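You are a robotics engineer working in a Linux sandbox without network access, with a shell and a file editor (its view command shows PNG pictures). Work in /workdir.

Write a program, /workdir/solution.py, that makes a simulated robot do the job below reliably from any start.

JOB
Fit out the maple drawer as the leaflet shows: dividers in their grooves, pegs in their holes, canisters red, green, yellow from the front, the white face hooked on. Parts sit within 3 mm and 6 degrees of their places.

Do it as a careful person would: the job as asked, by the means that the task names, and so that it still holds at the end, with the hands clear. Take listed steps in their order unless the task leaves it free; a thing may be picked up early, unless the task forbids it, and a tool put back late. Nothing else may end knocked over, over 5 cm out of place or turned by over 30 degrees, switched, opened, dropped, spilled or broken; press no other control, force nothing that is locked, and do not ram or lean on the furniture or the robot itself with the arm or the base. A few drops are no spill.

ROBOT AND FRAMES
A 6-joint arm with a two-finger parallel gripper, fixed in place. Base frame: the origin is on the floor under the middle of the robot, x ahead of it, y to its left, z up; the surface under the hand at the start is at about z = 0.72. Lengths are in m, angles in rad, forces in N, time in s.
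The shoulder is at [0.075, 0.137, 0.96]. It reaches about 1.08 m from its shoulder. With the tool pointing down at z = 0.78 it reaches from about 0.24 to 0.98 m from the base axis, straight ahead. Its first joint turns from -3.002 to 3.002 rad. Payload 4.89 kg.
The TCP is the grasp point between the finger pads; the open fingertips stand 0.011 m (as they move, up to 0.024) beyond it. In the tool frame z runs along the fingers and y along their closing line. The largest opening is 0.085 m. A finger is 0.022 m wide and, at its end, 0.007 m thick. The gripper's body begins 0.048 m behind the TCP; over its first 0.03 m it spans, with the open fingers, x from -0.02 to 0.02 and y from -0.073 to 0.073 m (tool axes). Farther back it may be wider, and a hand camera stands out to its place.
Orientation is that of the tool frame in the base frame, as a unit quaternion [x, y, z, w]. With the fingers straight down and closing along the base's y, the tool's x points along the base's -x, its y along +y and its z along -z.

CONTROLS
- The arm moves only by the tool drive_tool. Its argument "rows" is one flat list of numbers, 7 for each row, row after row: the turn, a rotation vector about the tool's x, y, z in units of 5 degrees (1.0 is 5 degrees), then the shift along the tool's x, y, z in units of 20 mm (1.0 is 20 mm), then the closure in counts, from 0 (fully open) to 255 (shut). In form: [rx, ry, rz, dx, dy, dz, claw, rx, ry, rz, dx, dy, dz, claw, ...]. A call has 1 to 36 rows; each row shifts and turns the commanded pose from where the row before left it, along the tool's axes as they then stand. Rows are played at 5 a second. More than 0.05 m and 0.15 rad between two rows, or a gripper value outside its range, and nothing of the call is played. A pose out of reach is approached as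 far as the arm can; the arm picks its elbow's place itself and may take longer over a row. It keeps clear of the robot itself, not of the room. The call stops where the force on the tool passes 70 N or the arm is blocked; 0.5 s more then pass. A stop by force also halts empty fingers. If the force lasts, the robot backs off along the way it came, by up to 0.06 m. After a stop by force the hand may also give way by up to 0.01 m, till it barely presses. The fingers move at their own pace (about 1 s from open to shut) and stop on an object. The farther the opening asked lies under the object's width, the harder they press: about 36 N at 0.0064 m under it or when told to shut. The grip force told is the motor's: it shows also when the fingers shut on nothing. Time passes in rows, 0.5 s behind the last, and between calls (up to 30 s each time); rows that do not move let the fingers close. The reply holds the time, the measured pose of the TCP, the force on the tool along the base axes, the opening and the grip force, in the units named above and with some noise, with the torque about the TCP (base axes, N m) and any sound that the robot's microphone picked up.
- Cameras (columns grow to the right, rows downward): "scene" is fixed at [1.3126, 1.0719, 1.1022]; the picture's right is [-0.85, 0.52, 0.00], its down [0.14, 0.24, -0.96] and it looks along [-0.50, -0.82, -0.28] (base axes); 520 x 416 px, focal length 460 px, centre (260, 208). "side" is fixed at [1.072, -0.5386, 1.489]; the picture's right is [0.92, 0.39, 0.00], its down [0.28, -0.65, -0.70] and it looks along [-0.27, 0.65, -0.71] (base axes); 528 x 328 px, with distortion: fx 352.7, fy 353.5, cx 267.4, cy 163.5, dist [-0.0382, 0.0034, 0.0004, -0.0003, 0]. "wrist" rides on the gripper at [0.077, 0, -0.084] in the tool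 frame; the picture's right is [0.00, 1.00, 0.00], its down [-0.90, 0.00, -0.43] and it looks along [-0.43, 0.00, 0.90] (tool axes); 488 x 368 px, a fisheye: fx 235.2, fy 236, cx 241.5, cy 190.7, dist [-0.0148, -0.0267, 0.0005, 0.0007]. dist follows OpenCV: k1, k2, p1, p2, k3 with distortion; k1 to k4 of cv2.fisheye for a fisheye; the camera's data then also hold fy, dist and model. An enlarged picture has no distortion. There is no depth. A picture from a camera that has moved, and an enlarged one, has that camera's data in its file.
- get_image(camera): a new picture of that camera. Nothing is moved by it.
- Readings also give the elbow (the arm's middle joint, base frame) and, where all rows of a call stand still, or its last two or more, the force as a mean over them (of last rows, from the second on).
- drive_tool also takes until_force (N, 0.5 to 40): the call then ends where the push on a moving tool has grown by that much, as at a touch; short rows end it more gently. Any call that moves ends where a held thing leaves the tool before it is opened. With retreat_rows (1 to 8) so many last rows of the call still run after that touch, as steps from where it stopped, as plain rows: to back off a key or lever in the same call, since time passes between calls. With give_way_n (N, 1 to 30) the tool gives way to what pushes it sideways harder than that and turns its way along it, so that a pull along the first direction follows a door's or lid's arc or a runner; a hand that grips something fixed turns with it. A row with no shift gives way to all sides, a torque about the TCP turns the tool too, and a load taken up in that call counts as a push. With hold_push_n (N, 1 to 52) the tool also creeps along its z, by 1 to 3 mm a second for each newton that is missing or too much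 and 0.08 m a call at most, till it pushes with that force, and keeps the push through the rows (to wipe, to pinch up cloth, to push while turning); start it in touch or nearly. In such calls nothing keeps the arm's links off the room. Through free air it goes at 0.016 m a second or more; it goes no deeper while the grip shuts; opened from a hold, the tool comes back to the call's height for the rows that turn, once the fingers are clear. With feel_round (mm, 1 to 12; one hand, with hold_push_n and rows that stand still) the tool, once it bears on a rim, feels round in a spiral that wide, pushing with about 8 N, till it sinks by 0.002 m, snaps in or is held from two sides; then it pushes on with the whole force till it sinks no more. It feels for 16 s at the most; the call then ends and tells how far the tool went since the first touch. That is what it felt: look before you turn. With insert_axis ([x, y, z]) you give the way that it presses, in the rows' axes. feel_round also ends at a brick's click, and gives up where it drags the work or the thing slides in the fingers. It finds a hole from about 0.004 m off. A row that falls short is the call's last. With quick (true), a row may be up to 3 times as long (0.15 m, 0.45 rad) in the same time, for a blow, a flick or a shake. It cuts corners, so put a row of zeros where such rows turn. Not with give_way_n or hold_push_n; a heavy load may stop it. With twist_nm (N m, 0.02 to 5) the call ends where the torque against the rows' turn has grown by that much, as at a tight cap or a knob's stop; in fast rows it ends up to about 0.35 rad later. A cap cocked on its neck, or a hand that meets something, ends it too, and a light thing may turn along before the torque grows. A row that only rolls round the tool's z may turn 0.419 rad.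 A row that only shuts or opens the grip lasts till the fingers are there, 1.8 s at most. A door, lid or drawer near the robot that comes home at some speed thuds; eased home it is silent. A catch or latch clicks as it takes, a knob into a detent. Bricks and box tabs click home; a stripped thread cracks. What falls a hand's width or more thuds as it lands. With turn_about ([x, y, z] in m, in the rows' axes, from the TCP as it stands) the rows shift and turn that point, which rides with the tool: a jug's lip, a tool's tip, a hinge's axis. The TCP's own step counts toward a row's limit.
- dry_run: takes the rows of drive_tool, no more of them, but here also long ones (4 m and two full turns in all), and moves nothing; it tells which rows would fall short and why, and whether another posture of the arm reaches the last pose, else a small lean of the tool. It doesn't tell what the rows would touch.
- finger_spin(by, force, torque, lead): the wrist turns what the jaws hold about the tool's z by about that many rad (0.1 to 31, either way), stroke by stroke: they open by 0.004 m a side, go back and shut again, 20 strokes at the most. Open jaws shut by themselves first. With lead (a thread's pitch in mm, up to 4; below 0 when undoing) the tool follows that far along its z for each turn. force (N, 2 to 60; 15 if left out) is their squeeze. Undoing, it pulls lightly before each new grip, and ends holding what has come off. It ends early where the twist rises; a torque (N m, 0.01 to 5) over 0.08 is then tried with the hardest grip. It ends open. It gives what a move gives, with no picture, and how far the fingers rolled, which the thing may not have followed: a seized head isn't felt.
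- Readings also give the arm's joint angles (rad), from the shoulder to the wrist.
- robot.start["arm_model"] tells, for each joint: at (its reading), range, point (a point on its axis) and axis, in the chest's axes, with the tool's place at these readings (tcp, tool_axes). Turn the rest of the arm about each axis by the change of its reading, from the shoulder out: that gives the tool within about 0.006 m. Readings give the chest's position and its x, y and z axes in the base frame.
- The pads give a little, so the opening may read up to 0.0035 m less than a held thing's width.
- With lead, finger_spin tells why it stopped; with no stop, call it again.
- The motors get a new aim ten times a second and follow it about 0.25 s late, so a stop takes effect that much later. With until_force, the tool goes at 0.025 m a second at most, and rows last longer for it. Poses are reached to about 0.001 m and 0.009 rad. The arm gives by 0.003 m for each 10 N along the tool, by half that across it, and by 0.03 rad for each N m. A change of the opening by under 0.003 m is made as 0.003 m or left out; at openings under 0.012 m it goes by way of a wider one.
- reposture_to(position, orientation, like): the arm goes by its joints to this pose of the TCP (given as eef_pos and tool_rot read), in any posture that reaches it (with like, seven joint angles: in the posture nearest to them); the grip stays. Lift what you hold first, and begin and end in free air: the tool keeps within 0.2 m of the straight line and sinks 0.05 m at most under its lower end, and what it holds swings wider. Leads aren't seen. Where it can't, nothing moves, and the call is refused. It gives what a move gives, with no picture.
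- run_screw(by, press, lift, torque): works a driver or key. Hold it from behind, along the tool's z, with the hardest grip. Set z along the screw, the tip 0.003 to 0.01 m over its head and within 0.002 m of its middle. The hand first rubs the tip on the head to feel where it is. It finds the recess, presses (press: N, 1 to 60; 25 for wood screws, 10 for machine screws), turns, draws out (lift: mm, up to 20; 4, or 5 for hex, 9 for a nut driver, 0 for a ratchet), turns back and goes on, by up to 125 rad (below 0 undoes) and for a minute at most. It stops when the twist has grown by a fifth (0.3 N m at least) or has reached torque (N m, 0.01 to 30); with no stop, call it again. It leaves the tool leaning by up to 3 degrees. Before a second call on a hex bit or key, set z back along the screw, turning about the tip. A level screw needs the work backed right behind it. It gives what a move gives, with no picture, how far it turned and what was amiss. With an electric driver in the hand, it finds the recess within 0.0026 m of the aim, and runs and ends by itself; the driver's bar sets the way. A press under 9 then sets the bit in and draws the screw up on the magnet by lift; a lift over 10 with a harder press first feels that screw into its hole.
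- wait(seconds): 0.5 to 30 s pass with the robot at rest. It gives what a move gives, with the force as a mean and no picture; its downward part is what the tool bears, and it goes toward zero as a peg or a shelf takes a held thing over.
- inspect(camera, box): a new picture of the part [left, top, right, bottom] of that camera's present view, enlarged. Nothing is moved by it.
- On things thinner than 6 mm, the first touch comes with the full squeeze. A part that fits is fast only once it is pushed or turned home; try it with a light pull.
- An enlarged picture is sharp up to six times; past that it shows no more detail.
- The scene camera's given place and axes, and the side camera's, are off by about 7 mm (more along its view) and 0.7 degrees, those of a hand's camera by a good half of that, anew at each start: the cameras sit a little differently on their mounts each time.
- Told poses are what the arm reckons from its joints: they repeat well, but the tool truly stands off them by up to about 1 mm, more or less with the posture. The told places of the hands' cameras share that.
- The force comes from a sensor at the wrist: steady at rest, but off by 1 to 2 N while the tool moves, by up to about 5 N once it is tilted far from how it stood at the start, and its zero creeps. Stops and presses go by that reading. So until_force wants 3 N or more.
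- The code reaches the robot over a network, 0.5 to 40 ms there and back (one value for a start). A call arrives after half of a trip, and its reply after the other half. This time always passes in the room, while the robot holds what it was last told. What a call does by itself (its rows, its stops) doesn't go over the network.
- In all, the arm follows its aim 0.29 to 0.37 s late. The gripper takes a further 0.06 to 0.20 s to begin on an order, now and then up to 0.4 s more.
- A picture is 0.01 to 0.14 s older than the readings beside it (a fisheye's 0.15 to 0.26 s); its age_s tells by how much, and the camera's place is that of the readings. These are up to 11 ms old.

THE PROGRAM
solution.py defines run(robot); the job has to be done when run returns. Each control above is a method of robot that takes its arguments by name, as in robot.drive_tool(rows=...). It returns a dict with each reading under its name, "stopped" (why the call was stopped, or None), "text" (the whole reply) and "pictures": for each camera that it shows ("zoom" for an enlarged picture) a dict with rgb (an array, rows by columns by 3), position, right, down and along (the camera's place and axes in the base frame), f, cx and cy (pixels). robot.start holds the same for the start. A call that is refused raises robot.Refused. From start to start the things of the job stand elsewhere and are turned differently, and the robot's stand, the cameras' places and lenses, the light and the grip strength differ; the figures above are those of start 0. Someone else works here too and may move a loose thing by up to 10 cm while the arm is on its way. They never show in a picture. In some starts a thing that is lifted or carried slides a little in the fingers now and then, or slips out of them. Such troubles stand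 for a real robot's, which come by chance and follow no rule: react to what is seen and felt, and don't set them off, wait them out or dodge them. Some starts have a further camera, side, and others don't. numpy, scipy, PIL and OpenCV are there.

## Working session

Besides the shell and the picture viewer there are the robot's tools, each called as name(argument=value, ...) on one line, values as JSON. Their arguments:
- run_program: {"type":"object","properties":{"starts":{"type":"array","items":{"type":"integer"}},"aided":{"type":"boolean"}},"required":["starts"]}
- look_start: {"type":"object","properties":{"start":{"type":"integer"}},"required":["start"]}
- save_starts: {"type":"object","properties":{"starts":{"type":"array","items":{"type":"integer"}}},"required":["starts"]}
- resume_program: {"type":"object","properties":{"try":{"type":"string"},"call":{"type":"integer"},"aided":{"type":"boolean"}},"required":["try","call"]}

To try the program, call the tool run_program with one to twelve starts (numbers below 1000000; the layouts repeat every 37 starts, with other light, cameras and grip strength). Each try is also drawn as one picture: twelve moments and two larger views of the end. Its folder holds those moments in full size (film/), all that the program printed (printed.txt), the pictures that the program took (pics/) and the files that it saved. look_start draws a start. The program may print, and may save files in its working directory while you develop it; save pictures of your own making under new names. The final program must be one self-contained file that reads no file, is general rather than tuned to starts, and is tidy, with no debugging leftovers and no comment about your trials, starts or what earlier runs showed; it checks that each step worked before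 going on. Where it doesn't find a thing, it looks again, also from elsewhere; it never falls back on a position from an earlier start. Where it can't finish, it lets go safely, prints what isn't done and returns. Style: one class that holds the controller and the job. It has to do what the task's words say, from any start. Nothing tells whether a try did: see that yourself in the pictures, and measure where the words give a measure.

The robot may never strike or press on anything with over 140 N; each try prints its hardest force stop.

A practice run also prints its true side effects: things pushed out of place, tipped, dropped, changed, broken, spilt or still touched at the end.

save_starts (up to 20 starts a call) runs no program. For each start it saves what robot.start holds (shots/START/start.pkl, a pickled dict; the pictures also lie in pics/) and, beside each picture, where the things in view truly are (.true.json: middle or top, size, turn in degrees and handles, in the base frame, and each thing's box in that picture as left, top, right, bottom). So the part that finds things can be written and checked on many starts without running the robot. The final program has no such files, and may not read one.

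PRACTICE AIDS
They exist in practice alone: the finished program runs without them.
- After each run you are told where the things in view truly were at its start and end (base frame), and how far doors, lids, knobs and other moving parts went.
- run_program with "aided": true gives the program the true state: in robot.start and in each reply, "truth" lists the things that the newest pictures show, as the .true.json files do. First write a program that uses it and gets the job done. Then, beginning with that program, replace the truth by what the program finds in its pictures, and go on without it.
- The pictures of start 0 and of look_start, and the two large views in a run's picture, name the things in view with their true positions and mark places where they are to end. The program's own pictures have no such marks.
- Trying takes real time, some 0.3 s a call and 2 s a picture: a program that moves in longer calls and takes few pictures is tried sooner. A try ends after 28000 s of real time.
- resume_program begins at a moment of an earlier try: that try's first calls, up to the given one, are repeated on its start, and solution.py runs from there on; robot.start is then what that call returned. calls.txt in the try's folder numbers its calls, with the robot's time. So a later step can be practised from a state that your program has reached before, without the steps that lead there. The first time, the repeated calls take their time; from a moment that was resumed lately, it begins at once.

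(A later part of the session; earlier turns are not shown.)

```bash
cd /workdir && sed -n 420,600p src/b_class.py; cat src/z_dev.py; cat build.py; cat plan1.py; cat ov.py; cat devlib.py; cat mont.py
```

```text
            if found.quality < 0.5:
                part.pose = None
                return False
            pose = levelled(found.pose) if part.kind != "peg" else shifted(part.pose, *(found.pose - part.pose)[:3, 3])
            distance, angle = apart(part.pose, pose)
            part.pose = pose
            if distance < 6 and angle < 4:
                break
        above = self.hover_over(part, grip)
        self.drive([above] + between(above, part.pose @ grip, 3)[:1])
        if not self.drive([part.pose @ grip], pace=5, until_force=5):
            self.drive([above])
            raise RuntimeError(f"the fingers met something beside the {part.name}")
        self.set_fingers(0)
        if abs(self.opening - part.size[1] + 1) > 2.5 and placed or self.opening < 6:
            self.set_fingers(opening)
            self.drive([above])
            part.pose = None
            return False
        felt = (inv(part.pose) @ self.tool)[:3, 3] - grip[:3, 3]
        felt -= (felt @ grip[:3, 1]) * grip[:3, 1]
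        self.held, self.grasp, part.slot = part, shifted(grip, *felt), None
        self.drive([shifted(self.tool, z=12), self.within_reach(shifted(self.tool, z=self.lift_for(part)))], pace=22)
        return True

    @staticmethod
    def lift_for(part):
        return 20 if part.kind == "canister" else 35

    # ------------------------------------------------------- putting them in

    def stages(self, part):
        """Heights over its place at which a part has to pass something, highest first."""
        if part.kind == "divider":
            return (RIM - FLOOR,) if part.size[0] > 200 else (RIM - FLOOR, 45, 22.5)
        return {"peg": (11,), "canister": (RIM - FLOOR - 4, 42), "face": (19,)}[part.kind]

    def over_place(self, part, way, height, drawer=None, out=0.0):
        """A part's pose at a height over its place. way is a turn, and a lean about the front rim."""
        turn, lean = way
        hinge = frame(112, 0, RIM, pitch=-lean) @ frame(out - 112, 0, height - RIM)
        return (self.drawer if drawer is None else drawer) @ hinge @ part.place @ frame(yaw=turn)

    def release_height(self, part, grip, way):
        """How high over its place the face is let go, so that the fingers stay off the rim."""
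        if part is not self.face:
            return 0.0
        return RIM + 2 - (part.place[2, 3] + grip[2, 3] - 24) + 25 * np.sin(np.radians(way[1]))

    def placing(self, part, grip):
        """The way in which a part that is held so can be put in, if there is one."""
        turns = {"peg": [-heading(grip @ DOWN)], "canister": [0, 180]}.get(part.kind, [0])
        ways = [(turn, lean) for lean in ((0, 3, 5, 7, 9) if part is self.face else (0,)) for turn in turns]
        ways.sort(key=lambda way: (way[1], (self.over_place(part, way, 0) @ grip)[0, 0]))
        obstacles = [item for item in self.obstacles() if item[1] is not part.pose]
        hand = hand_beads(part.size[1] + 8)
        for way in ways:
            heights = (self.release_height(part, grip, way), self.stages(part)[0] + 14)
            poses = [self.over_place(part, way, height, out=9 * (part is self.face)) @ grip for height in heights]
            if min(self.room(pose, hand, obstacles) for pose in poses) > 0:
                return way
        return None

    def sight(self, part):
        """Looks at the held part and the drawer together. Gives the drawer as it shows from here."""
        length, width, top = part.size
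        held = self.pose_of(part)
        if part.kind in ("divider", "face"):
            end = max(-length / 2 - 10, -137)
            points = carried(held, corners(((end, -18, top), (self.grasp[0, 3], 18, top))) + [(end, 0, 0)])
        else:
            points = carried(held, corners(((-length / 2 - 14, -width / 2 - 14, -8), (length / 2, width / 2 + 14, top))))
        view = self.look(points)
        before = view.tool @ inv(self.grasp)
        loose = (3, 0.4, 3, 0.05, 2.5, 0 if part.kind == "peg" else 0.3)
        pose = fit([view], part.model, before, loose, reaches=(2.5, 1.5), pivot=view.tool).pose
        if part.kind in ("divider", "face"):
            pose = slide([view], part.model, pose, 0, 12)
        free = fit([view], part.model, pose, loose, reaches=(1.5, 1, 0.5), pivot=view.tool)
        firm = fit([view], part.model, before, (0.7, 0.4, 0.15, 0.05, 0.05, loose[5]), reaches=(1.5, 0.8, 0.5),
                   pivot=view.tool)
        distance, angle = apart(free.pose, firm.pose)
        found = free if (distance > 2.5 or angle > 1.5) and free.quality > firm.quality else firm
        if found.quality > 0.35:
            self.grasp = inv(found.pose) @ view.tool
        drawer = fit([view], self.drawer_model, self.drawer, (0.3, 0.3, 0, 0, 0, 0.03), reaches=(1.2, 0.7, 0.5),
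                     blockers=self.blockers(None))
        return drawer.pose if drawer.quality > 0.4 else self.drawer

    def pressed(self, free):
        """Whether the held part bears on something, against the readings in free air."""
        return self.force[2] - free[0][2] > 1.5 or np.linalg.norm(self.torque - free[1]) > 0.2

    def wiggle(self, pose, radius):
        """Circles outward round a pose and comes back to it."""
        turns = int(np.ceil(radius / 0.7))
        angles = np.arange(1, 8 * turns + 1) * np.pi / 4
        sizes = np.minimum(radius, 0.4 + radius * angles / angles[-1])
        lag = self.tool[2, 3] - pose[2, 3]
        path = [shifted(pose, size * np.cos(angle), size * np.sin(angle), lag) for size, angle in zip(sizes, angles)]
        self.drive(path + [shifted(pose, z=lag)], still=3)

    def put_in(self, part):
        """Lowers the held part into its place and lets go. Tells whether it went in."""
        way = self.placing(part, self.grasp)
        if way is None:
            raise RuntimeError(f"there is no room to put the {part.name} in")
        stages, drawer = self.stages(part), self.drawer
        out = 8.0 if part is self.face else 0.0
        hover = stages[0] + {"divider": 4, "peg": 6, "canister": 9, "face": 12}[part.kind]

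        def tool_at(height, out=0.0):
            return self.over_place(part, way, height, drawer, out) @ self.grasp

        clear = hover if part is self.face else max(hover, RIM - part.place[2, 3] + 14)
        self.travel(tool_at(clear, out), then=[tool_at(hover, out)], still=3)
        for attempt in range(4):
            for _ in range(3):
                drawer = self.sight(part)
                distance, angle = apart(self.tool, tool_at(hover, out))
                if distance < 0.3 and angle < 0.1:
                    break
                self.drive([tool_at(hover, out)], still=3)
                if distance < 1.5 and angle < 0.5:
                    break
            if out:
                self.drive([tool_at(hover - 3)], pace=3, still=3)
            free = self.force, self.torque
            if self.pass_stages(part, tool_at, free, 1.4 + 0.7 * attempt):
                lowest = self.release_height(part, self.grasp, way)
                self.drive([tool_at(lowest - (0 if out else 3))], pace=5, until_force=8)
                if self.tool[2, 3] - tool_at(lowest)[2, 3] < 2.0:
                    self.let_go(part, self.over_place(part, (way[0], 0), 0), tool_at(max(hover, 45)))
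                    return True
            self.drive([tool_at(hover), tool_at(hover, out)], pace=12, still=3)
        return False

    def pass_stages(self, part, tool_at, free, radius):
        """Goes a little past each narrow place, and feels for the way where the part bears on an edge."""
        for height in self.stages(part):
            self.drive([tool_at(height + 2.5)] * bool(self.tool[2, 3] > tool_at(height + 12)[2, 3])
                       + [tool_at(height - 2.8)], pace=7, still=3)
            if self.pressed(free):
                self.wiggle(tool_at(height - 2.8), radius)
                if self.pressed(free):
                    return False
        return True

    def let_go(self, part, pose, above):
        self.held, part.pose = None, pose
        self.set_fingers(self.opening + 9)
        self.drive([above], pace=30)

    def is_seated(self, part):
        """Looks whether a part sits at its place."""
        return True

    def fit_part(self, part):
        for _ in range(5):
            try:
                if self.held is None:
                    if part.pose is None:
                        self.locate(part)
                    if not self.take(part, self.grips):
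                        continue
                if self.put_in(part) and self.is_seated(part):
                    part.done = True
                    return
            except RuntimeError as trouble:
                print(f"{part.name}: {trouble}")
                raise

    def run(self):
        self.survey()
        for part in self.parts:
            self.fit_part(part)
        self.drive([self.within_reach(shifted(self.tool, z=120))])


def run(robot):
    DrawerFitter(robot).run()


# ======== development hooks ========
import pickle, time, traceback
LOG = []
def _show(P):
    e = Rotation.from_matrix(P[:3, :3]).as_euler('ZYX', degrees=True); return '(%.2f %.2f %.2f|%.2f %.2f %.2f)' % (*P[:3, 3], *e)
def _slim(v):
    return {k: x for k, x in vars(v).items() if k != 'image'}
_fit = fit
def fit(views, model, pose, spread, **k):
    r = _fit(views, model, pose, spread, **k)
    LOG.append(dict(kind='fit', views=[_slim(v) for v in views], model=vars(model), pose=pose, spread=spread, k=k, out=r.pose, quality=r.quality))
    if VERBOSE: print('    fit', model.colour, [v.n for v in views], 'q%.2f' % r.quality, _show(r.pose), 'd', _show(inv(pose) @ r.pose))
    return r
_scan = scan
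def scan(view, model, around, reach, turns, count=3):
    r = _scan(view, model, around, reach, turns, count)
    LOG.append(dict(kind='scan', views=[_slim(view)], model=vars(model), pose=around, reach=reach, turns=turns, out=r[0][1], all=r))
    if VERBOSE: print('    scan', model.colour, view.n, [round(s, 2) for s, _ in r], _show(r[0][1]))
    return r
VERBOSE = True
class Spy:
    def __init__(s, robot): s.robot, s.start, s.Refused, s.n, s.t, s.truth = robot, robot.start, robot.Refused, 0, robot.start['time'], robot.start.get('truth')
    def __getattr__(s, name):
        def call(**k):
            r = getattr(s.robot, name)(**k); s.n += 1; s.t = r.get('time', s.t)
            if r.get('truth'): s.truth = r['truth']
            if name == 'inspect': s.pic = r['pictures']['zoom']
            elif 'eef_pos' in r:
                print('  #%d t%.1f %s%s' % (s.n, s.t, name if name != 'drive_tool' else '%dr' % (len(k['rows']) // 7), ''.join(' %s=%s' % i for i in k.items() if i[0] != 'rows')), np.round(np.array(r['eef_pos']) * 1000, 1), 'F', r.get('mean force', r['contact_force']), 'T', r['torque'], 'w%.1f' % (1000 * r['gripper_width']), (r['stopped'] or '')[:70], *[l for l in r['text'].split('\n') if 'sound' in l or 'heard' in l or 'felt' in l])
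            return r
        return call
def _wrap(name):
    f = getattr(DrawerFitter, name)
    def g(self, *a, **k):
        print('>', name, *[x.name for x in a if hasattr(x, 'name')], 't%.0f' % self.robot.t); r = f(self, *a, **k)
        if name == 'sight': print('  grasp', _show(self.grasp @ DOWN), 'drawer d', _show(inv(self.drawer) @ r))
        if name == 'survey': print('  drawer', _show(self.drawer), 'lens', _show(self.lens), 'leaflet', _show(self.leaflet), 'mount', _show(self.mount))
        if name == 'take' and r: print('  grasp', _show(self.grasp @ DOWN))
        return r
    setattr(DrawerFitter, name, g)
for _n in ('survey', 'locate', 'take', 'put_in', 'sight', 'wiggle', 'is_seated', 'let_go', 'bring_nearer', 'move_leaflet', 'recover'):
    if hasattr(DrawerFitter, _n): _wrap(_n)
_look = DrawerFitter.look
PICS = {}
def _look2(self, *a, **k):
    v = _look(self, *a, **k); v.n = self.robot.n; PICS[v.n] = cv2.imencode('.png', self.robot.pic['rgb'])[1]; return v
DrawerFitter.look = _look2
def run(robot):
    spy = Spy(robot); job = DrawerFitter(spy); t = time.time()
    try:
        PLAN(job)
    except Exception:
        traceback.print_exc(file=__import__('sys').stdout)
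    pickle.dump((LOG, PICS), open('log.pkl', 'wb'))
    print('\n' * 30 + 'END t%.0f real %.0f done' % (spy.t, time.time() - t), ''.join('x' if p.done else '-' for p in job.parts))
import sys
src=open('/workdir/src/a_geometry.py').read()+open('/workdir/src/b_class.py').read()
if len(sys.argv)>1:
    src+=open('/workdir/src/z_dev.py').read()+('\ndef PLAN(job): job.run()\n' if sys.argv[1]=='dev' else '\n'+open(sys.argv[1]).read())
open('/workdir/solution.py','w').write(src); compile(src,'solution.py','exec')
def PLAN(job):
    job.survey()
    for p in job.dividers[:2]: job.fit_part(p)
"""ov.py RUN n1 n2 ... : draws the last fit of each model on these pictures"""
from devlib import *
def loadrun(run):
    LOG,PICS=pickle.load(open(f'/workdir/runs/{run}/log.pkl','rb'))
    def view(d): return SimpleNamespace(image=cv2.GaussianBlur(cv2.imdecode(PICS[d['n']],1).astype(np.float32),(0,0),.6),**d)
    return LOG,PICS,view
if __name__=='__main__':
    LOG,PICS,view=loadrun(sys.argv[1]); ims=[]; ns=[int(a) for a in sys.argv[2:]] or list(PICS); k=1.3 if len(ns)<7 else .9 if len(ns)<17 else .6
    for n in ns:
        last={}
        for e in LOG:
            for d in e['views']:
                if d['n']==n: last[e['model']['colour'],len(e['model']['marks'])]=(d,e)
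        im=cv2.resize(cv2.imdecode(PICS[n],1)[:,:,::-1].copy(),None,fx=k,fy=k,interpolation=cv2.INTER_CUBIC if k>1 else cv2.INTER_AREA)
        for d,e in last.values(): im=draw(view(d),[(SimpleNamespace(**e['model']),e['out'],e.get('k',{}).get('blockers',()))],k,im)
        cv2.putText(im,str(n),(3,16),0,.6,(0,255,255),2); ims.append(im)
    mont(ims,'/workdir/view/a.png',min(len(ns),3 if len(ns)<7 else 4 if len(ns)<17 else 6))
import pickle,json,time,sys,cv2,numpy as np
exec(open('/workdir/src/a_geometry.py').read())
from mont import mont
np.set_printoptions(precision=2,suppress=True,linewidth=160)
MOUNT=rigid((77,0,-84),np.array([[0,1,0],[-.902,0,-.431],[-.431,0,.902]]).T)
def mkview(p,lens=np.eye(4),opening=85,mount=MOUNT):
    told=rigid(np.array(p['position'])*1000,np.column_stack([p['right'],p['down'],p['along']]))
    return SimpleNamespace(image=cv2.GaussianBlur(p['rgb'].astype(np.float32),(0,0),.6),focal=p['f'],centre=np.array([p['cx'],p['cy']])-.5,camera=told@lens,tool=told@inv(mount),opening=opening)
def show(P): 
    e=Rotation.from_matrix(P[:3,:3]).as_euler('ZYX',degrees=True); return '(%.2f %.2f %.2f | %.2f %.2f %.2f)'%(*P[:3,3],*e)
def draw(view,items,k=1.5,im=None):
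    """items: (model,pose,blockers)"""
    if im is None: im=cv2.resize(np.clip(view.image,0,255).astype(np.uint8)[:,:,::-1].copy(),None,fx=k,fy=k,interpolation=cv2.INTER_CUBIC)
    for model,pose,bl in items:
        h=match(view,model,pose,.5,bl) if len(model.cloud)+len(model.borders) else None
        if h is None:
            for a,b in pixels(view,carried(inv(view.camera)@pose,model.marks)): cv2.line(im,tuple(int(z) for z in (a+.5)*k),tuple(int(z) for z in (b+.5)*k),(0,255,255),1,cv2.LINE_AA)
            continue
        for a,b,c,s in zip(h.places,h.offsets,h.trust,h.scale): cv2.circle(im,tuple(int(round(z*8)) for z in (a+.5)*k-.5),9,(255,0,0) if c<.3 else (0,220,0) if abs(b)<max(1,.3*s) else (0,0,255),-1,cv2.LINE_AA,3)
    return im
import cv2,sys,numpy as np
def mont(files,out,cols=3,scale=1.0,label=True):
    ims=[]
    for f in files:
        im=cv2.imread(f) if isinstance(f,str) else f
        if scale!=1: im=cv2.resize(im,None,fx=scale,fy=scale,interpolation=cv2.INTER_CUBIC if scale>1 else cv2.INTER_AREA)
        if label and isinstance(f,str): cv2.putText(im,f.split('/')[-1][:-4],(3,14),0,0.45,(0,255,255),1)
        ims.append(im)
    h=max(i.shape[0] for i in ims); w=max(i.shape[1] for i in ims)
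    rows=(len(ims)+cols-1)//cols
    M=np.zeros((rows*h,cols*w,3),np.uint8)
    for k,i in enumerate(ims): M[k//cols*h:k//cols*h+i.shape[0],k%cols*w:k%cols*w+i.shape[1]]=i
    cv2.imwrite(out,M)
if __name__=='__main__':
    mont(sys.argv[4:],sys.argv[1],int(sys.argv[2]),float(sys.argv[3]))
```

```bash
cd /workdir && wc runs/010_start18/printed.txt && cut -c1-220 runs/010_start18/printed.txt | sed -n 1,260p
```

```text
  446  5974 37391 runs/010_start18/printed.txt
> survey t0
  #1 t1.4 4r [ 541.6  141.1 1180.1] F [0.0, -0.3, -0.7] T [0.05, 0.0, -0.01] w85.1 
  #2 t3.3 6r [ 641.   150.4 1259.7] F [-0.45, -0.25, 0.81] T [0.05, 0.03, -0.01] w85.1 
    scan maple 3 [0.83, 0.58, 0.46] (712.50 78.75 720.00|0.00 0.00 0.00)
    fit maple [3] q0.80 (712.92 79.64 718.79|0.01 0.64 0.07) d (0.42 0.89 -1.21|0.01 0.64 0.07)
    scan white 5 [0.88, 0.65, 0.62] (372.50 33.68 720.00|1.21 0.00 0.00)
    fit white [5] q0.77 (371.52 37.53 720.11|1.26 -0.02 -0.00) d (-0.90 3.88 0.11|0.06 -0.02 -0.00)
    fit white [5] q0.77 (371.73 37.49 720.22|1.26 -0.04 -0.00) d (0.20 -0.05 0.11|0.00 -0.02 -0.00)
    fit white [5] q0.54 (370.81 67.82 720.07|1.26 -0.01 -0.00) d (-1.68 0.45 0.07|-0.54 -0.01 -0.00)
    fit white [5] q0.77 (371.68 37.50 720.18|1.26 -0.03 -0.00) d (0.20 -0.33 0.11|0.00 -0.02 -0.00)
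    fit white [5] q0.56 (371.89 17.88 720.08|1.28 -0.01 0.00) d (-0.65 -2.04 0.08|0.08 -0.01 0.00)
    fit white [5] q0.77 (371.69 37.52 720.19|1.26 -0.03 -0.00) d (0.23 4.64 0.11|-0.02 -0.02 -0.00)
  #6 t8.9 13r [717.9 116.6 954.9] F [0.22, -0.09, -0.46] T [-0.01, -0.02, 0.01] w85.1 
  #8 t12.2 13r [773.5  80.3 927.5] F [-0.38, 0.11, -0.21] T [-0.04, -0.06, 0.02] w85.1 
  #10 t15.5 13r [719.3  41.  954.9] F [0.12, 0.28, -0.51] T [-0.04, 0.02, 0.01] w85.1 
    scan maple 4 [0.84] (712.50 78.75 720.00|-0.10 0.00 0.00)
    fit maple [4] q0.95 (713.17 78.83 718.57|0.05 0.49 -0.13) d (0.67 0.08 -1.43|0.15 0.49 -0.13)
    scan maple 7 [0.77] (715.00 78.75 720.00|0.38 0.00 0.00)
    fit maple [7] q0.98 (715.19 78.94 719.29|0.09 0.05 -0.18) d (0.19 0.19 -0.71|-0.29 0.05 -0.18)
    scan maple 9 [0.83] (715.00 78.75 720.00|0.38 0.00 0.00)
    fit maple [9] q0.99 (714.31 79.00 719.48|0.16 0.18 -0.00) d (-0.68 0.26 -0.52|-0.22 0.18 -0.00)
    scan maple 11 [0.78] (713.75 80.00 720.00|0.13 0.00 0.00)
    fit maple [11] q0.98 (714.01 79.60 719.29|0.12 -0.01 0.30) d (0.26 -0.40 -0.71|-0.01 -0.01 0.30)
    fit maple [4, 7, 9, 11] q0.97 (714.64 79.39 720.04|0.01 0.03 0.03) d (-0.05 0.01 0.04|0.04 0.03 0.03)
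    scan white 5 [0.87, 0.76, 0.64] (374.23 34.99 720.22|1.26 0.00 0.00)
    fit white [5] q0.76 (372.13 38.55 720.29|1.17 -0.01 -0.00) d (-2.02 3.60 0.07|-0.10 -0.01 -0.00)
    fit white [5] q0.77 (372.25 38.52 720.36|1.16 -0.02 -0.00) d (0.12 -0.03 0.07|-0.00 -0.01 -0.00)
    fit white [5] q0.76 (372.10 38.58 720.28|1.16 -0.01 -0.00) d (-1.03 -3.87 0.06|-0.98 -0.01 -0.00)
    fit white [5] q0.77 (372.24 38.53 720.35|1.16 -0.02 -0.00) d (0.15 -0.05 0.07|-0.00 -0.01 -0.00)
    fit white [5] q0.54 (371.46 69.10 720.27|1.16 -0.01 -0.00) d (-1.51 0.40 0.04|-0.70 -0.01 -0.00)
    fit white [5] q0.77 (372.22 38.51 720.33|1.16 -0.02 -0.00) d (0.14 -0.59 0.07|0.00 -0.01 -0.00)
  drawer (714.64 79.39 720.04|0.01 0.03 0.03) lens (0.51 -0.51 -0.81|0.10 -0.01 -0.19) leaflet (372.24 38.53 720.35|1.16 0.00 0.00) mount (76.93 -0.61 -84.18|89.94 0.00 -25.45)
> locate long notched divider t16
  #12 t19.3 10r [ 758.9 -271.2 1017.9] F [-0.27, -0.69, 0.0] T [0.11, -0.1, -0.01] w85.1 
    scan walnut 13 [0.65, 0.46, 0.4] (797.23 -254.35 719.82|11.39 0.00 0.00)
> take long notched divider t19
  #14 t21.6 7r [ 789.2 -214.7  819.9] F [0.54, -0.08, -0.24] T [0.04, -0.01, 0.0] w23.7 
    scan walnut 15 [0.75] (789.33 -216.39 725.82|10.75 0.00 0.00)
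    fit walnut [15] q0.86 (789.86 -216.04 725.61|11.08 0.02 -0.00) d (0.59 0.24 -0.21|0.33 0.02 -0.00)
    fit walnut [15] q0.86 (789.83 -216.03 725.58|11.04 0.03 -0.00) d (-0.03 0.01 -0.03|-0.04 0.01 -0.00)
  #16 t22.7 2r [ 789.7 -216.2  805.5] F [-0.2, -0.5, 0.3] T [0.07, -0.04, 0.02] w23.7 
  #17 t24.8 7r until_force=5 [ 790.2 -216.   774.9] F [0.1, -0.2, 0.1] T [0.04, 0.01, 0.01] w23.7 
  #18 t26.2 1r [ 790.2 -215.9  774.8] F [-0.09, 0.16, 0.08] T [0.04, -0.01, 0.01] w8.0 
  #19 t27.4 3r [ 790.1 -216.1  810.1] F [0.4, -0.1, -0.3] T [0.02, 0.06, -0.01] w8.0 
  grasp (0.39 0.00 49.22|0.00 0.00 0.00)
> put_in long notched divider t27
  #20 t30.4 12r [715.5 -12.8 850.4] F [0.2, 0.17, -0.63] T [-0.02, 0.01, 0.01] w8.0 
> sight long notched divider t30
    fit walnut [21] q0.54 (724.68 -13.15 787.46|0.23 -2.69 0.05) d (9.57 -0.36 -13.92|0.26 -2.70 -0.01)
    fit walnut [21] q0.70 (714.41 -13.21 785.61|0.24 -1.08 0.06) d (-1.35 -0.02 -1.37|0.00 1.61 0.01)
    fit walnut [21] q0.32 (715.49 -12.40 801.39|0.24 0.01 0.06) d (0.38 0.40 0.01|0.26 0.00 0.00)
    fit maple [21] q0.97 (714.27 79.41 720.04|0.01 0.03 0.03) d (-0.37 0.02 0.00|-0.01 0.00 -0.00)
  grasp (2.33 0.42 64.96|-0.26 1.09 -0.01) drawer d (-0.37 0.02 0.00|-0.01 0.00 -0.00)
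  #22 t32.0 4r [716.9 -13.4 866.7] F [-0.29, -0.3, -0.58] T [0.03, -0.01, -0.01] w8.0 
> sight long notched divider t32
    fit walnut [23] q0.66 (716.06 -14.19 804.44|-0.39 0.13 0.03) d (1.35 -0.32 2.87|-0.16 0.34 -0.00)
    fit walnut [23] q0.63 (716.17 -14.36 804.95|-0.50 -0.24 0.03) d (0.10 -0.18 0.50|-0.11 -0.37 -0.00)
    fit walnut [23] q0.74 (715.23 -14.15 801.56|-0.41 -0.21 0.03) d (0.51 -0.29 -0.02|-0.19 -0.00 -0.00)
    fit maple [23] q1.00 (714.52 79.20 720.04|0.01 0.03 0.03) d (-0.11 -0.19 0.00|-0.00 0.00 -0.00)
  grasp (1.82 0.71 64.98|-0.08 1.09 -0.00) drawer d (-0.11 -0.19 0.00|-0.00 0.00 -0.00)
  #24 t33.5 4r [716.1 -11.9 867.5] F [0.03, -0.19, -0.76] T [0.03, 0.02, -0.01] w8.0 
  #25 t35.1 5r [716.6 -13.3 860. ] F [-0.2, 0.03, -0.47] T [-0.01, -0.03, 0.02] w8.0 
  #26 t38.7 15r until_force=8 [716.  -12.9 789.9] F [-0.7, 2.4, 1.5] T [0.13, -0.28, 0.01] w8.0 
> let_go long notched divider t39
  #27 t39.9 1r [716.4 -13.5 789.3] F [-0.24, 0.6, 0.72] T [0.03, -0.01, 0.0] w16.8 
  #28 t41.1 3r [716.1 -13.1 867.4] F [0.3, -0.1, -0.2] T [0.02, 0.05, 0.0] w16.8 
> is_seated long notched divider t41
> take first plain divider t41
  #29 t43.2 7r [ 781.1 -175.8  820.8] F [0.5, 0.09, -0.18] T [-0.1, 0.06, 0.0] w23.9 
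    scan walnut 30 [0.74] (782.67 -177.17 725.82|10.75 0.00 0.00)
    fit walnut [30] q0.88 (782.09 -176.72 725.54|11.06 0.03 -0.00) d (-0.49 0.55 -0.27|0.30 0.03 -0.00)
    fit walnut [30] q0.87 (782.08 -176.72 725.47|11.03 0.03 -0.00) d (-0.01 0.01 -0.07|-0.03 0.01 -0.00)
  #31 t44.3 2r [ 782.8 -176.6  805.3] F [0.0, -0.5, 0.2] T [0.08, 0.01, 0.0] w23.9 
  #32 t46.4 7r until_force=5 [ 781.8 -176.3  774.5] F [0.0, -0.4, 0.0] T [0.07, 0.01, 0.03] w23.9 
  #33 t47.8 1r [ 781.8 -176.3  774.5] F [-0.04, -0.38, 0.07] T [0.06, 0.0, 0.02] w8.0 
  #34 t49.0 3r [ 781.8 -176.3  809.1] F [-0.2, -0.3, -0.5] T [0.04, -0.03, -0.01] w8.0 
  grasp (-0.19 0.00 49.03|0.00 0.00 0.00)
> put_in first plain divider t49
  #35 t52.1 12r [714.1  52.9 851.4] F [0.1, 0.03, -0.14] T [-0.01, -0.02, 0.02] w8.0 
> sight first plain divider t52
    fit walnut [36] q0.87 (712.89 51.82 798.08|0.08 0.64 -0.01) d (-1.63 -0.77 -4.24|0.09 0.81 -0.00)
    fit walnut [36] q0.95 (712.45 51.78 797.20|0.05 1.21 -0.01) d (-0.43 -0.04 -0.88|-0.03 0.57 0.00)
    fit walnut [36] q0.82 (714.31 52.02 802.30|0.24 -0.17 -0.01) d (-0.19 -0.56 -0.02|0.25 -0.00 -0.00)
    fit maple [36] q0.99 (714.46 79.12 720.04|0.00 0.03 0.03) d (-0.18 -0.27 0.00|-0.01 -0.00 -0.00)
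  grasp (0.57 0.80 54.17|-0.05 -1.38 0.00) drawer d (-0.18 -0.27 0.00|-0.01 -0.00 -0.00)
  #37 t53.6 4r [715.4  53.5 856.4] F [-0.03, 0.29, -0.52] T [-0.04, -0.02, -0.01] w8.0 
> sight first plain divider t54
    fit walnut [38] q0.88 (714.59 52.32 801.57|0.04 0.75 0.02) d (-0.18 -0.01 -0.66|-0.00 0.68 0.00)
    fit walnut [38] q0.94 (714.45 52.33 801.26|0.04 0.90 0.02) d (-0.14 0.01 -0.31|0.01 0.15 -0.00)
    fit walnut [38] q0.92 (714.96 52.31 802.23|0.03 0.08 0.02) d (0.19 -0.02 0.01|-0.01 0.00 -0.00)
    fit maple [38] q0.99 (714.42 79.27 720.04|0.00 0.03 0.03) d (-0.22 -0.12 0.00|-0.01 0.00 -0.00)
  grasp (0.39 0.83 54.16|-0.05 -1.38 0.00) drawer d (-0.22 -0.12 0.00|-0.01 0.00 -0.00)
  #39 t55.1 4r [714.8  53.8 856.3] F [-0.1, 0.01, -0.26] T [-0.01, 0.0, -0.01] w8.0 
  #40 t56.5 4r [714.6  53.6 849. ] F [-0.14, 0.25, -0.26] T [-0.02, 0.0, 0.01] w8.0 
  #41 t57.9 14r until_force=8 [714.7  53.5 840.9] F [-0.1, 0.1, -0.8] T [-0.01, -0.02, 0.0] w8.0 stopped in row 4: the force on the tool changed by as much as was aske
  #42 t59.7 6r [714.8  53.3 856.1] F [0.08, -0.13, -1.05] T [0.02, 0.02, -0.01] w8.0 
> sight first plain divider t60
    fit walnut [43] q0.87 (715.18 52.65 801.42|0.00 -1.68 0.37) d (0.96 0.01 -0.80|-0.01 -1.98 -0.00)
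    fit walnut [43] q0.92 (715.42 52.65 801.84|-0.01 -2.26 0.37) d (0.25 -0.00 0.41|-0.01 -0.58 -0.00)
    fit walnut [43] q0.81 (714.79 52.66 802.21|0.10 0.30 0.37) d (0.57 0.02 -0.02|0.07 -0.00 -0.00)
    fit maple [43] q0.97 (715.05 79.28 720.04|0.06 0.02 0.03) d (0.41 -0.12 0.00|0.04 -0.00 0.00)
  grasp (1.63 0.82 54.52|-0.03 1.18 0.00) drawer d (0.41 -0.12 0.00|0.04 -0.00 0.00)
  #44 t61.2 4r [716.6  53.6 856. ] F [-0.08, -0.39, -0.27] T [0.04, 0.02, 0.0] w8.0 
> sight first plain divider t61
    fit walnut [45] q0.87 (715.24 52.57 802.19|0.00 -0.27 -0.12) d (0.43 0.03 0.49|0.01 -0.62 -0.00)
    fit walnut [45] q0.92 (715.58 52.60 802.17|0.03 -0.15 -0.12) d (0.34 0.03 -0.02|0.03 0.12 0.00)
    fit walnut [45] q0.93 (714.93 52.59 801.69|0.02 0.34 -0.12) d (0.13 0.05 -0.01|0.02 -0.00 0.00)
    fit maple [45] q0.98 (715.22 79.24 720.04|0.07 0.02 0.03) d (0.58 -0.15 0.00|0.06 -0.00 0.00)
  grasp (1.50 0.77 54.53|-0.06 1.18 0.00) drawer d (0.58 -0.15 0.00|0.06 -0.00 0.00)
  #46 t62.7 4r [717.4  53.2 856.3] F [-0.27, -0.41, -0.46] T [0.04, -0.03, 0.01] w8.0 
  #47 t64.2 4r [716.5  54.  849.6] F [0.55, 0.01, -0.69] T [0.0, 0.08, 0.01] w8.0 
  #48 t65.6 15r until_force=8 [716.1  53.5 839.1] F [-0.5, -0.5, -1.1] T [0.08, -0.08, 0.01] w8.0 stopped in row 5: the force on the tool changed by as much as was aske
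  #49 t67.5 6r [717.1  52.9 857.3] F [0.15, -0.1, -0.99] T [0.03, 0.04, -0.01] w8.0 
> sight first plain divider t68
    fit walnut [50] q0.87 (716.82 51.96 802.82|-0.00 -2.25 0.06) d (1.43 0.01 0.05|-0.01 -2.45 -0.00)
    fit walnut [50] q0.92 (717.01 51.97 803.24|0.02 -2.67 0.06) d (0.21 0.01 0.41|0.02 -0.42 0.00)
    fit walnut [50] q0.84 (716.26 51.98 802.72|0.08 0.19 0.07) d (0.87 0.03 -0.05|0.07 -0.01 0.00)
    fit maple [50] q0.99 (715.04 78.95 720.04|0.08 0.02 0.03) d (0.40 -0.44 -0.00|0.07 -0.00 0.00)
  grasp (2.59 0.75 53.99|-0.07 4.05 0.00) drawer d (0.40 -0.44 -0.00|0.07 -0.00 0.00)
  #51 t69.0 4r [718.   53.9 856.3] F [-0.18, -0.66, -0.38] T [0.11, -0.01, 0.0] w8.0 
> sight first plain divider t69
    fit walnut [52] q0.90 (715.38 53.26 802.19|-0.07 0.07 0.27) d (0.15 -0.07 0.09|-0.04 -0.19 -0.00)
    fit walnut [52] q0.95 (715.33 53.29 802.09|-0.04 0.12 0.27) d (-0.05 0.03 -0.10|0.03 0.05 0.00)
    fit walnut [52] q0.95 (715.31 53.27 802.08|-0.04 0.26 0.27) d (0.07 -0.05 -0.01|-0.01 -0.00 -0.00)
    fit maple [52] q1.00 (715.21 79.08 720.04|0.06 0.02 0.03) d (0.57 -0.31 -0.00|0.05 -0.00 0.00)
  grasp (2.52 0.79 54.00|-0.05 4.05 0.00) drawer d (0.57 -0.31 -0.00|0.05 -0.00 0.00)
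  #53 t70.5 4r [717.3  53.2 856.1] F [-0.04, -0.25, -0.55] T [0.03, 0.0, 0.0] w8.0 
  #54 t71.9 4r [717.4  53.3 848.8] F [-0.4, -0.33, -0.49] T [0.04, -0.07, 0.01] w8.0 
  #55 t74.6 14r until_force=8 [718.6  53.  808.1] F [-0.8, -0.8, 0.3] T [0.13, -0.15, 0.01] w8.0 stopped in row 11: the force on the tool changed by as much as was ask
  #56 t76.8 8r [718.3  53.5 855.7] F [0.42, 0.03, -0.66] T [-0.01, 0.09, 0.01] w8.0 
> sight first plain divider t77
    fit walnut [57] q0.76 (728.13 52.56 802.43|-0.08 -11.54 0.08) d (13.40 -0.11 1.09|-0.06 -12.35 -0.01)
    fit walnut [57] q0.89 (725.35 52.64 803.82|-0.01 -12.95 0.09) d (0.55 0.07 1.92|0.07 -1.41 0.02)
    fit walnut [57] q0.51 (714.73 52.78 801.53|0.48 0.81 0.13) d (0.01 0.11 -0.00|0.48 -0.00 0.03)
    fit maple [57] q1.00 (714.99 79.15 720.04|0.08 0.02 0.03) d (0.35 -0.24 0.00|0.06 -0.00 0.00)
  grasp (4.42 0.83 52.00|-0.06 17.81 -0.01) drawer d (0.35 -0.24 0.00|0.06 -0.00 0.00)
  #58 t78.5 5r [719.3  53.8 853.9] F [-0.09, -0.81, -0.23] T [0.11, 0.0, -0.02] w8.0 
> sight first plain divider t78
    fit walnut [59] q0.86 (714.89 52.81 803.06|0.44 -4.04 -0.01) d (-0.35 -0.00 1.20|-0.05 -3.71 -0.02)
    fit walnut [59] q0.88 (714.85 52.78 804.18|0.40 -5.72 -0.02) d (0.04 -0.03 1.12|-0.03 -1.68 -0.01)
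    fit walnut [59] q0.83 (715.20 52.86 801.86|0.51 -0.32 0.02) d (-0.05 0.05 0.00|0.03 -0.00 0.01)
    fit maple [59] q1.00 (715.20 79.11 720.04|0.04 0.02 0.03) d (0.56 -0.28 0.00|0.02 -0.00 0.00)
  grasp (9.45 0.85 49.01|0.03 23.21 0.02) drawer d (0.56 -0.28 0.00|0.02 -0.00 0.00)
  #60 t80.0 4r [724.6  53.1 851.9] F [-0.27, -0.73, -0.14] T [0.07, -0.01, -0.01] w8.0 
> sight first plain divider t80
    fit walnut [61] q0.82 (715.64 52.14 804.40|0.04 -0.85 -0.03) d (0.76 0.08 1.87|0.06 -0.99 0.02)
    fit walnut [61] q0.89 (715.48 52.10 804.19|0.02 -0.86 -0.04) d (-0.17 -0.04 -0.22|-0.03 -0.01 -0.01)
    fit walnut [61] q0.89 (714.84 52.12 802.57|0.03 0.15 -0.04) d (-0.04 0.05 0.04|0.04 0.00 0.02)
    fit maple [61] q0.99 (715.21 79.18 720.04|0.06 0.02 0.03) d (0.58 -0.22 0.00|0.04 0.00 0.00)
  grasp (9.49 0.80 48.98|-0.02 23.21 0.00) drawer d (0.58 -0.22 0.00|0.04 0.00 0.00)
  #62 t81.5 4r [724.9  54.1 850.4] F [0.19, -1.24, -0.56] T [0.16, 0.0, -0.05] w8.0 
  #63 t83.0 4r [725.1  52.7 844.8] F [0.12, -1.05, -0.59] T [0.1, 0.03, -0.02] w8.0 
  #64 t85.7 15r until_force=8 [724.9  52.9 805.7] F [0.2, -0.5, 0.2] T [0.05, 0.0, 0.0] w8.0 stopped in row 11: the force on the tool changed by as much as was ask
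  #65 t87.9 8r [724.9  53.  850.5] F [0.17, -0.71, -0.47] T [0.09, 0.04, -0.02] w8.0 
> put_in first plain divider t88
  #66 t89.6 5r [724.5  54.3 851.5] F [0.44, -0.75, -0.34] T [0.07, 0.04, 0.0] w8.0 
> sight first plain divider t90
    fit walnut [67] q0.80 (726.75 52.92 800.17|0.44 -12.63 -0.08) d (11.82 -0.09 -2.03|0.04 -12.85 0.01)
    fit walnut [67] q0.84 (726.66 52.91 801.49|0.41 -13.90 -0.10) d (0.20 -0.02 1.31|-0.03 -1.27 -0.02)
    fit walnut [67] q0.45 (714.95 53.09 802.23|0.96 0.22 0.16) d (0.01 0.15 -0.00|0.59 -0.00 0.24)
    fit maple [67] q1.00 (715.47 78.77 720.04|0.05 0.02 0.03) d (0.83 -0.62 -0.00|0.04 0.00 0.00)
  grasp (9.95 0.90 48.72|-0.03 37.32 0.01) drawer d (0.83 -0.62 -0.00|0.04 0.00 0.00)
  #68 t91.3 5r [724.8  52.6 850.8] F [0.43, -0.96, 0.54] T [0.08, 0.01, -0.04] w8.0 
> sight first plain divider t91
    fit walnut [69] q0.83 (713.74 51.98 805.33|-0.12 -5.09 0.49) d (-1.61 0.03 3.54|0.07 -4.96 0.05)
    fit walnut [69] q0.92 (713.23 52.00 806.58|-0.10 -6.55 0.51) d (-0.40 0.04 1.29|0.03 -1.46 0.02)
    fit walnut [69] q0.88 (715.16 52.29 801.97|0.14 -0.13 0.66) d (-0.20 0.31 0.17|0.29 0.00 0.21)
    fit maple [69] q1.00 (715.74 79.06 720.04|0.05 0.02 0.03) d (1.10 -0.33 -0.00|0.03 -0.00 0.00)
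  grasp (16.91 0.86 42.31|-0.20 43.75 -0.10) drawer d (1.10 -0.33 -0.00|0.03 -0.00 0.00)
  #70 t92.8 4r [732.4  53.9 844.4] F [-0.03, -1.36, 0.43] T [0.13, -0.03, -0.09] w8.0 
> sight first plain divider t93
    fit walnut [71] q0.75 (715.88 52.32 802.27|0.10 0.07 -0.10) d (0.14 0.08 0.54|0.07 -0.05 0.06)
    fit walnut [71] q0.89 (714.73 52.27 802.14|0.06 -0.75 -0.15) d (-1.14 -0.04 -0.13|-0.04 -0.82 -0.04)
    fit walnut [71] q0.90 (715.55 52.29 801.91|0.08 0.12 -0.12) d (-0.19 0.05 0.18|0.05 0.00 0.04)
    fit maple [71] q0.99 (715.64 78.89 720.04|0.05 0.02 0.03) d (1.00 -0.50 -0.00|0.03 -0.00 0.00)
  grasp (17.10 0.83 42.13|-0.29 43.74 -0.16) drawer d (1.00 -0.50 -0.00|0.03 -0.00 0.00)
  #72 t94.3 4r [732.4  53.9 844.4] F [0.36, -1.45, -0.14] T [0.13, 0.0, -0.1] w8.0 
  #73 t95.9 5r [733.3  53.1 838.2] F [-0.52, -1.38, 1.53] T [0.11, -0.15, -0.1] w8.0 
> wiggle t96
  #74 t100.5 20r [732.8  52.8 837.3] F [0.23, -1.67, 0.42] T [0.15, -0.07, -0.13] w8.0 
  #75 t103.1 15r until_force=8 [733.4  53.1 802. ] F [-0.9, -1.2, 1.6] T [0.1, -0.09, -0.06] w8.0 stopped in row 10: the force on the tool changed by as much as was ask
  #76 t105.3 8r [732.   52.9 843.7] F [0.07, -1.45, -0.26] T [0.11, 0.02, -0.11] w8.0 
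> sight first plain divider t105
    fit walnut [77] q0.27 (709.14 51.49 794.83|0.03 1.27 0.04) d (-5.91 0.09 -6.75|0.02 1.01 0.02)
    fit walnut [77] q0.33 (704.72 51.64 794.45|0.28 1.01 0.26) d (-0.40 0.16 -0.49|0.24 -0.25 0.21)
    fit walnut [77] q0.31 (715.03 51.53 801.60|0.38 0.26 0.35) d (-0.04 0.14 0.04|0.36 -0.00 0.33)
    fit maple [77] q1.00 (715.56 78.86 720.04|0.04 0.02 0.03) d (0.92 -0.53 -0.00|0.02 -0.00 0.00)
  grasp (17.10 0.83 42.13|-0.29 43.74 -0.16) drawer d (0.92 -0.53 -0.00|0.02 -0.00 0.00)
  #78 t106.9 4r [732.6  53.4 844.7] F [0.01, -1.25, -0.5] T [0.08, -0.02, -0.07] w8.0 
  #79 t108.5 5r [732.5  53.7 837.5] F [0.21, -1.31, 0.05] T [0.1, -0.05, -0.08] w8.0 
  #80 t110.9 15r until_force=8 [732.1  53.6 801.7] F [0.2, -1.4, 0.5] T [0.11, -0.02, -0.09] w8.0 stopped in row 10: the force on the tool changed by as much as was ask
  #81 t113.2 8r [732.7  52.3 843.8] F [0.2, -1.21, -0.17] T [0.07, 0.0, -0.08] w8.0 
> sight first plain divider t113
    fit walnut [82] q0.32 (708.91 51.06 794.42|-0.21 1.08 -0.18) d (-6.77 -0.05 -7.24|-0.23 0.87 -0.20)
    fit walnut [82] q0.33 (703.25 51.12 792.73|-0.16 1.29 -0.13) d (-1.63 0.05 -1.80|0.06 0.21 0.05)
    fit walnut [82] q0.26 (715.61 51.05 801.73|0.09 0.21 0.09) d (-0.09 -0.05 0.09|0.07 0.00 0.07)
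    fit maple [82] q1.00 (715.52 78.87 720.04|0.04 0.02 0.03) d (0.88 -0.53 -0.00|0.02 0.00 0.00)
  grasp (17.10 0.83 42.13|-0.29 43.74 -0.16) drawer d (0.88 -0.53 -0.00|0.02 0.00 0.00)
  #83 t114.7 4r [732.9  53.4 844.7] F [0.04, -0.88, -0.09] T [0.06, -0.05, -0.07] w8.0 
  #84 t116.3 5r [732.8  53.3 837.2] F [0.11, -1.68, 0.15] T [0.14, -0.06, -0.12] w8.0 
  #85 t118.8 15r until_force=8 [732.8  53.2 801.8] F [-0.4, -1.4, 0.8] T [0.11, -0.03, -0.08] w8.0 stopped in row 10: the force on the tool changed by as much as was ask
  #86 t121.1 8r [732.4  53.5 843.9] F [-0.43, -1.56, -0.27] T [0.1, -0.03, -0.11] w8.0 
> sight first plain divider t121
    fit walnut [87] q0.27 (708.78 52.49 794.20|0.22 1.30 0.09) d (-6.63 0.24 -7.41|0.21 1.00 0.20)
    fit walnut [87] q0.36 (704.36 52.70 793.99|0.55 0.89 0.39) d (-0.41 0.23 -0.31|0.33 -0.41 0.29)
    fit walnut [87] q0.33 (715.41 52.46 801.62|0.44 0.30 0.29) d (-0.04 0.20 0.04|0.43 -0.00 0.39)
    fit maple [87] q0.99 (715.66 79.14 720.04|0.02 0.03 0.03) d (1.02 -0.26 -0.00|0.00 -0.00 0.00)
  grasp (27.64 0.53 50.05|-1.29 43.15 -0.82) drawer d (1.02 -0.26 -0.00|0.00 -0.00 0.00)
  #88 t122.6 4r [743.   52.9 852.2] F [-0.25, -1.39, 0.12] T [0.12, -0.07, -0.11] w8.0 
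> sight first plain divider t123
    fit walnut [89] q0.37 (713.42 52.17 800.35|0.13 -0.10 0.00) d (-2.35 0.13 -1.76|0.09 -0.07 0.08)
    fit walnut [89] q0.38 (714.33 52.19 801.63|0.18 -0.47 0.03) d (0.91 0.02 1.28|0.04 -0.37 0.03)
    fit walnut [89] q0.40 (715.59 52.18 802.29|0.16 -0.03 0.03) d (-0.19 0.13 0.18|0.12 0.00 0.10)
    fit maple [89] q1.00 (715.83 79.08 720.04|0.03 0.02 0.03) d (1.19 -0.32 -0.00|0.01 0.00 0.00)
  grasp (27.83 0.44 49.87|-1.50 43.14 -0.97) drawer d (1.19 -0.32 -0.00|0.01 0.00 0.00)
  #90 t124.1 4r [743.1  53.7 852.2] F [-0.26, -1.07, -0.27] T [0.06, -0.04, -0.06] w8.0 
  #91 t125.7 5r [743.7  52.5 844.6] F [0.12, -1.34, 0.21] T [0.09, -0.06, -0.07] w8.0 
  #92 t128.2 14r until_force=8 [744.2  53.2 807. ] F [-0.4, -1.6, -0.2] T [0.12, -0.03, -0.12] w8.0 stopped in row 10: the force on the tool changed by as much as was ask
  #93 t130.4 8r [743.9  53.1 851.9] F [0.06, -1.72, -0.41] T [0.14, 0.01, -0.14] w8.0 
> put_in first plain divider t130
  #94 t132.1 5r [742.6  52.8 851.6] F [0.13, -1.79, -0.21] T [0.17, -0.05, -0.15] w8.0 
> sight first plain divider t132
    fit walnut [95] q0.41 (712.42 51.87 800.09|0.14 0.03 -0.03) d (-2.47 -0.03 -1.68|-0.05 0.08 -0.04)
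    fit walnut [95] q0.40 (709.37 51.91 800.12|0.18 -0.04 0.01) d (-0.04 0.04 0.03|0.04 -0.07 0.04)
    fit walnut [95] q0.41 (714.55 51.88 802.09|0.17 -0.05 -0.01) d (-0.34 -0.03 0.32|-0.01 0.00 -0.01)
    fit maple [95] q0.99 (715.41 79.02 720.04|0.05 0.02 0.03) d (0.77 -0.37 0.00|0.03 0.00 0.00)
  grasp (28.16 0.47 49.56|-1.47 43.14 -0.95) drawer d (0.77 -0.37 0.00|0.03 0.00 0.00)
  #96 t133.6 4r [744.   53.2 851.5] F [-0.07, -1.53, 0.05] T [0.1, -0.07, -0.08] w8.0 
  #97 t135.0 4r [743.   53.8 845.1] F [0.16, -1.54, -0.19] T [0.11, -0.04, -0.09] w8.0 
  #98 t137.6 15r until_force=8 [743.   52.6 806. ] F [0.0, -0.7, 0.0] T [0.16, -0.06, -0.05] w8.0 stopped in row 10: the force on the tool changed by as much as was ask
  #99 t139.8 8r [743.8  52.6 851.9] F [0.09, -1.55, -0.29] T [0.11, 0.03, -0.1] w8.0 
> sight first plain divider t140
    fit walnut [100] q0.39 (712.83 51.64 800.52|-0.26 0.90 -0.25) d (-2.86 0.01 -1.72|-0.03 0.35 -0.01)
    fit walnut [100] q0.40 (715.76 51.66 800.59|-0.23 0.81 -0.22) d (-0.07 0.03 0.11|0.04 -0.09 0.03)
    fit walnut [100] q0.40 (715.02 51.63 802.88|-0.22 0.56 -0.23) d (-0.69 -0.00 0.65|0.01 0.01 0.01)
    fit maple [100] q1.00 (715.70 78.93 720.04|0.04 0.02 0.03) d (1.06 -0.46 -0.00|0.02 -0.00 0.00)
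  grasp (28.85 0.47 48.91|-1.50 43.13 -0.97) drawer d (1.06 -0.46 -0.00|0.02 -0.00 0.00)
  #101 t141.3 4r [744.3  53.4 851.5] F [0.74, -1.73, -0.41] T [0.14, 0.04, -0.12] w8.0 
> sight first plain divider t141
    fit walnut [102] q0.39 (710.93 52.89 799.80|-0.33 0.47 -0.07) d (-5.07 -0.02 -2.78|-0.11 0.60 -0.08)
    fit walnut [102] q0.41 (713.52 52.96 799.32|-0.24 0.43 0.01) d (-0.41 0.09 -0.46|0.09 -0.04 0.08)
    fit walnut [102] q0.39 (716.22 52.90 802.39|-0.21 -0.14 0.02) d (0.23 0.02 -0.21|0.01 -0.00 0.01)
    fit maple [102] q0.99 (715.72 79.09 720.04|0.03 0.02 0.03) d (1.08 -0.30 -0.00|0.02 0.00 0.00)
  grasp (30.82 0.43 52.49|-1.47 42.57 -0.95) drawer d (1.08 -0.30 -0.00|0.02 0.00 0.00)
  #103 t142.8 4r [746.3  52.7 854.4] F [0.45, -1.25, -0.32] T [0.11, 0.01, -0.09] w8.0 
> sight first plain divider t143
    fit walnut [104] q0.39 (713.50 52.42 800.72|0.24 0.01 0.42) d (-2.18 -0.01 -1.21|-0.03 -0.10 -0.03)
    fit walnut [104] q0.38 (712.65 52.52 799.87|0.30 0.08 0.47) d (-0.85 0.09 -0.85|0.06 0.08 0.06)
    fit walnut [104] q0.40 (715.33 52.45 802.26|0.29 0.11 0.46) d (-0.36 0.02 0.33|0.02 0.00 0.02)
    fit maple [104] q1.00 (715.74 79.24 720.04|0.04 0.02 0.03) d (1.10 -0.16 0.00|0.02 0.00 0.00)
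  grasp (31.17 0.41 52.16|-1.51 42.56 -0.98) drawer d (1.10 -0.16 0.00|0.02 0.00 0.00)
  #105 t144.4 4r [746.6  53.6 854.3] F [-0.18, -1.39, 0.07] T [0.1, -0.09, -0.09] w8.0 
  #106 t145.8 4r [747.1  53.2 846.8] F [0.27, -1.31, 0.1] T [0.1, -0.09, -0.07] w8.0 
  #107 t148.4 14r until_force=8 [746.8  53.4 806. ] F [-3.5, -1.2, 2.6] T [0.08, -0.26, -0.05] w8.0 stopped in row 11: the force on the tool changed by as much as was ask
  #108 t150.8 9r [746.5  53.2 853.3] F [0.2, -1.39, 0.09] T [0.11, -0.03, -0.1] w8.0 
> sight first plain divider t151
    fit walnut [109] q0.36 (712.57 52.55 799.64|-0.30 0.09 -0.07) d (-2.55 -0.06 -1.37|-0.09 -0.09 -0.08)
    fit walnut [109] q0.38 (709.25 52.62 799.37|-0.25 0.06 -0.02) d (-0.31 0.06 -0.28|0.05 -0.03 0.05)
    fit walnut [109] q0.39 (714.64 52.59 801.46|-0.21 0.18 0.01) d (-0.49 -0.01 0.45|0.00 0.01 0.00)
    fit maple [109] q1.00 (715.22 78.98 720.04|0.03 0.02 0.03) d (0.59 -0.41 0.00|0.01 0.00 0.00)
```

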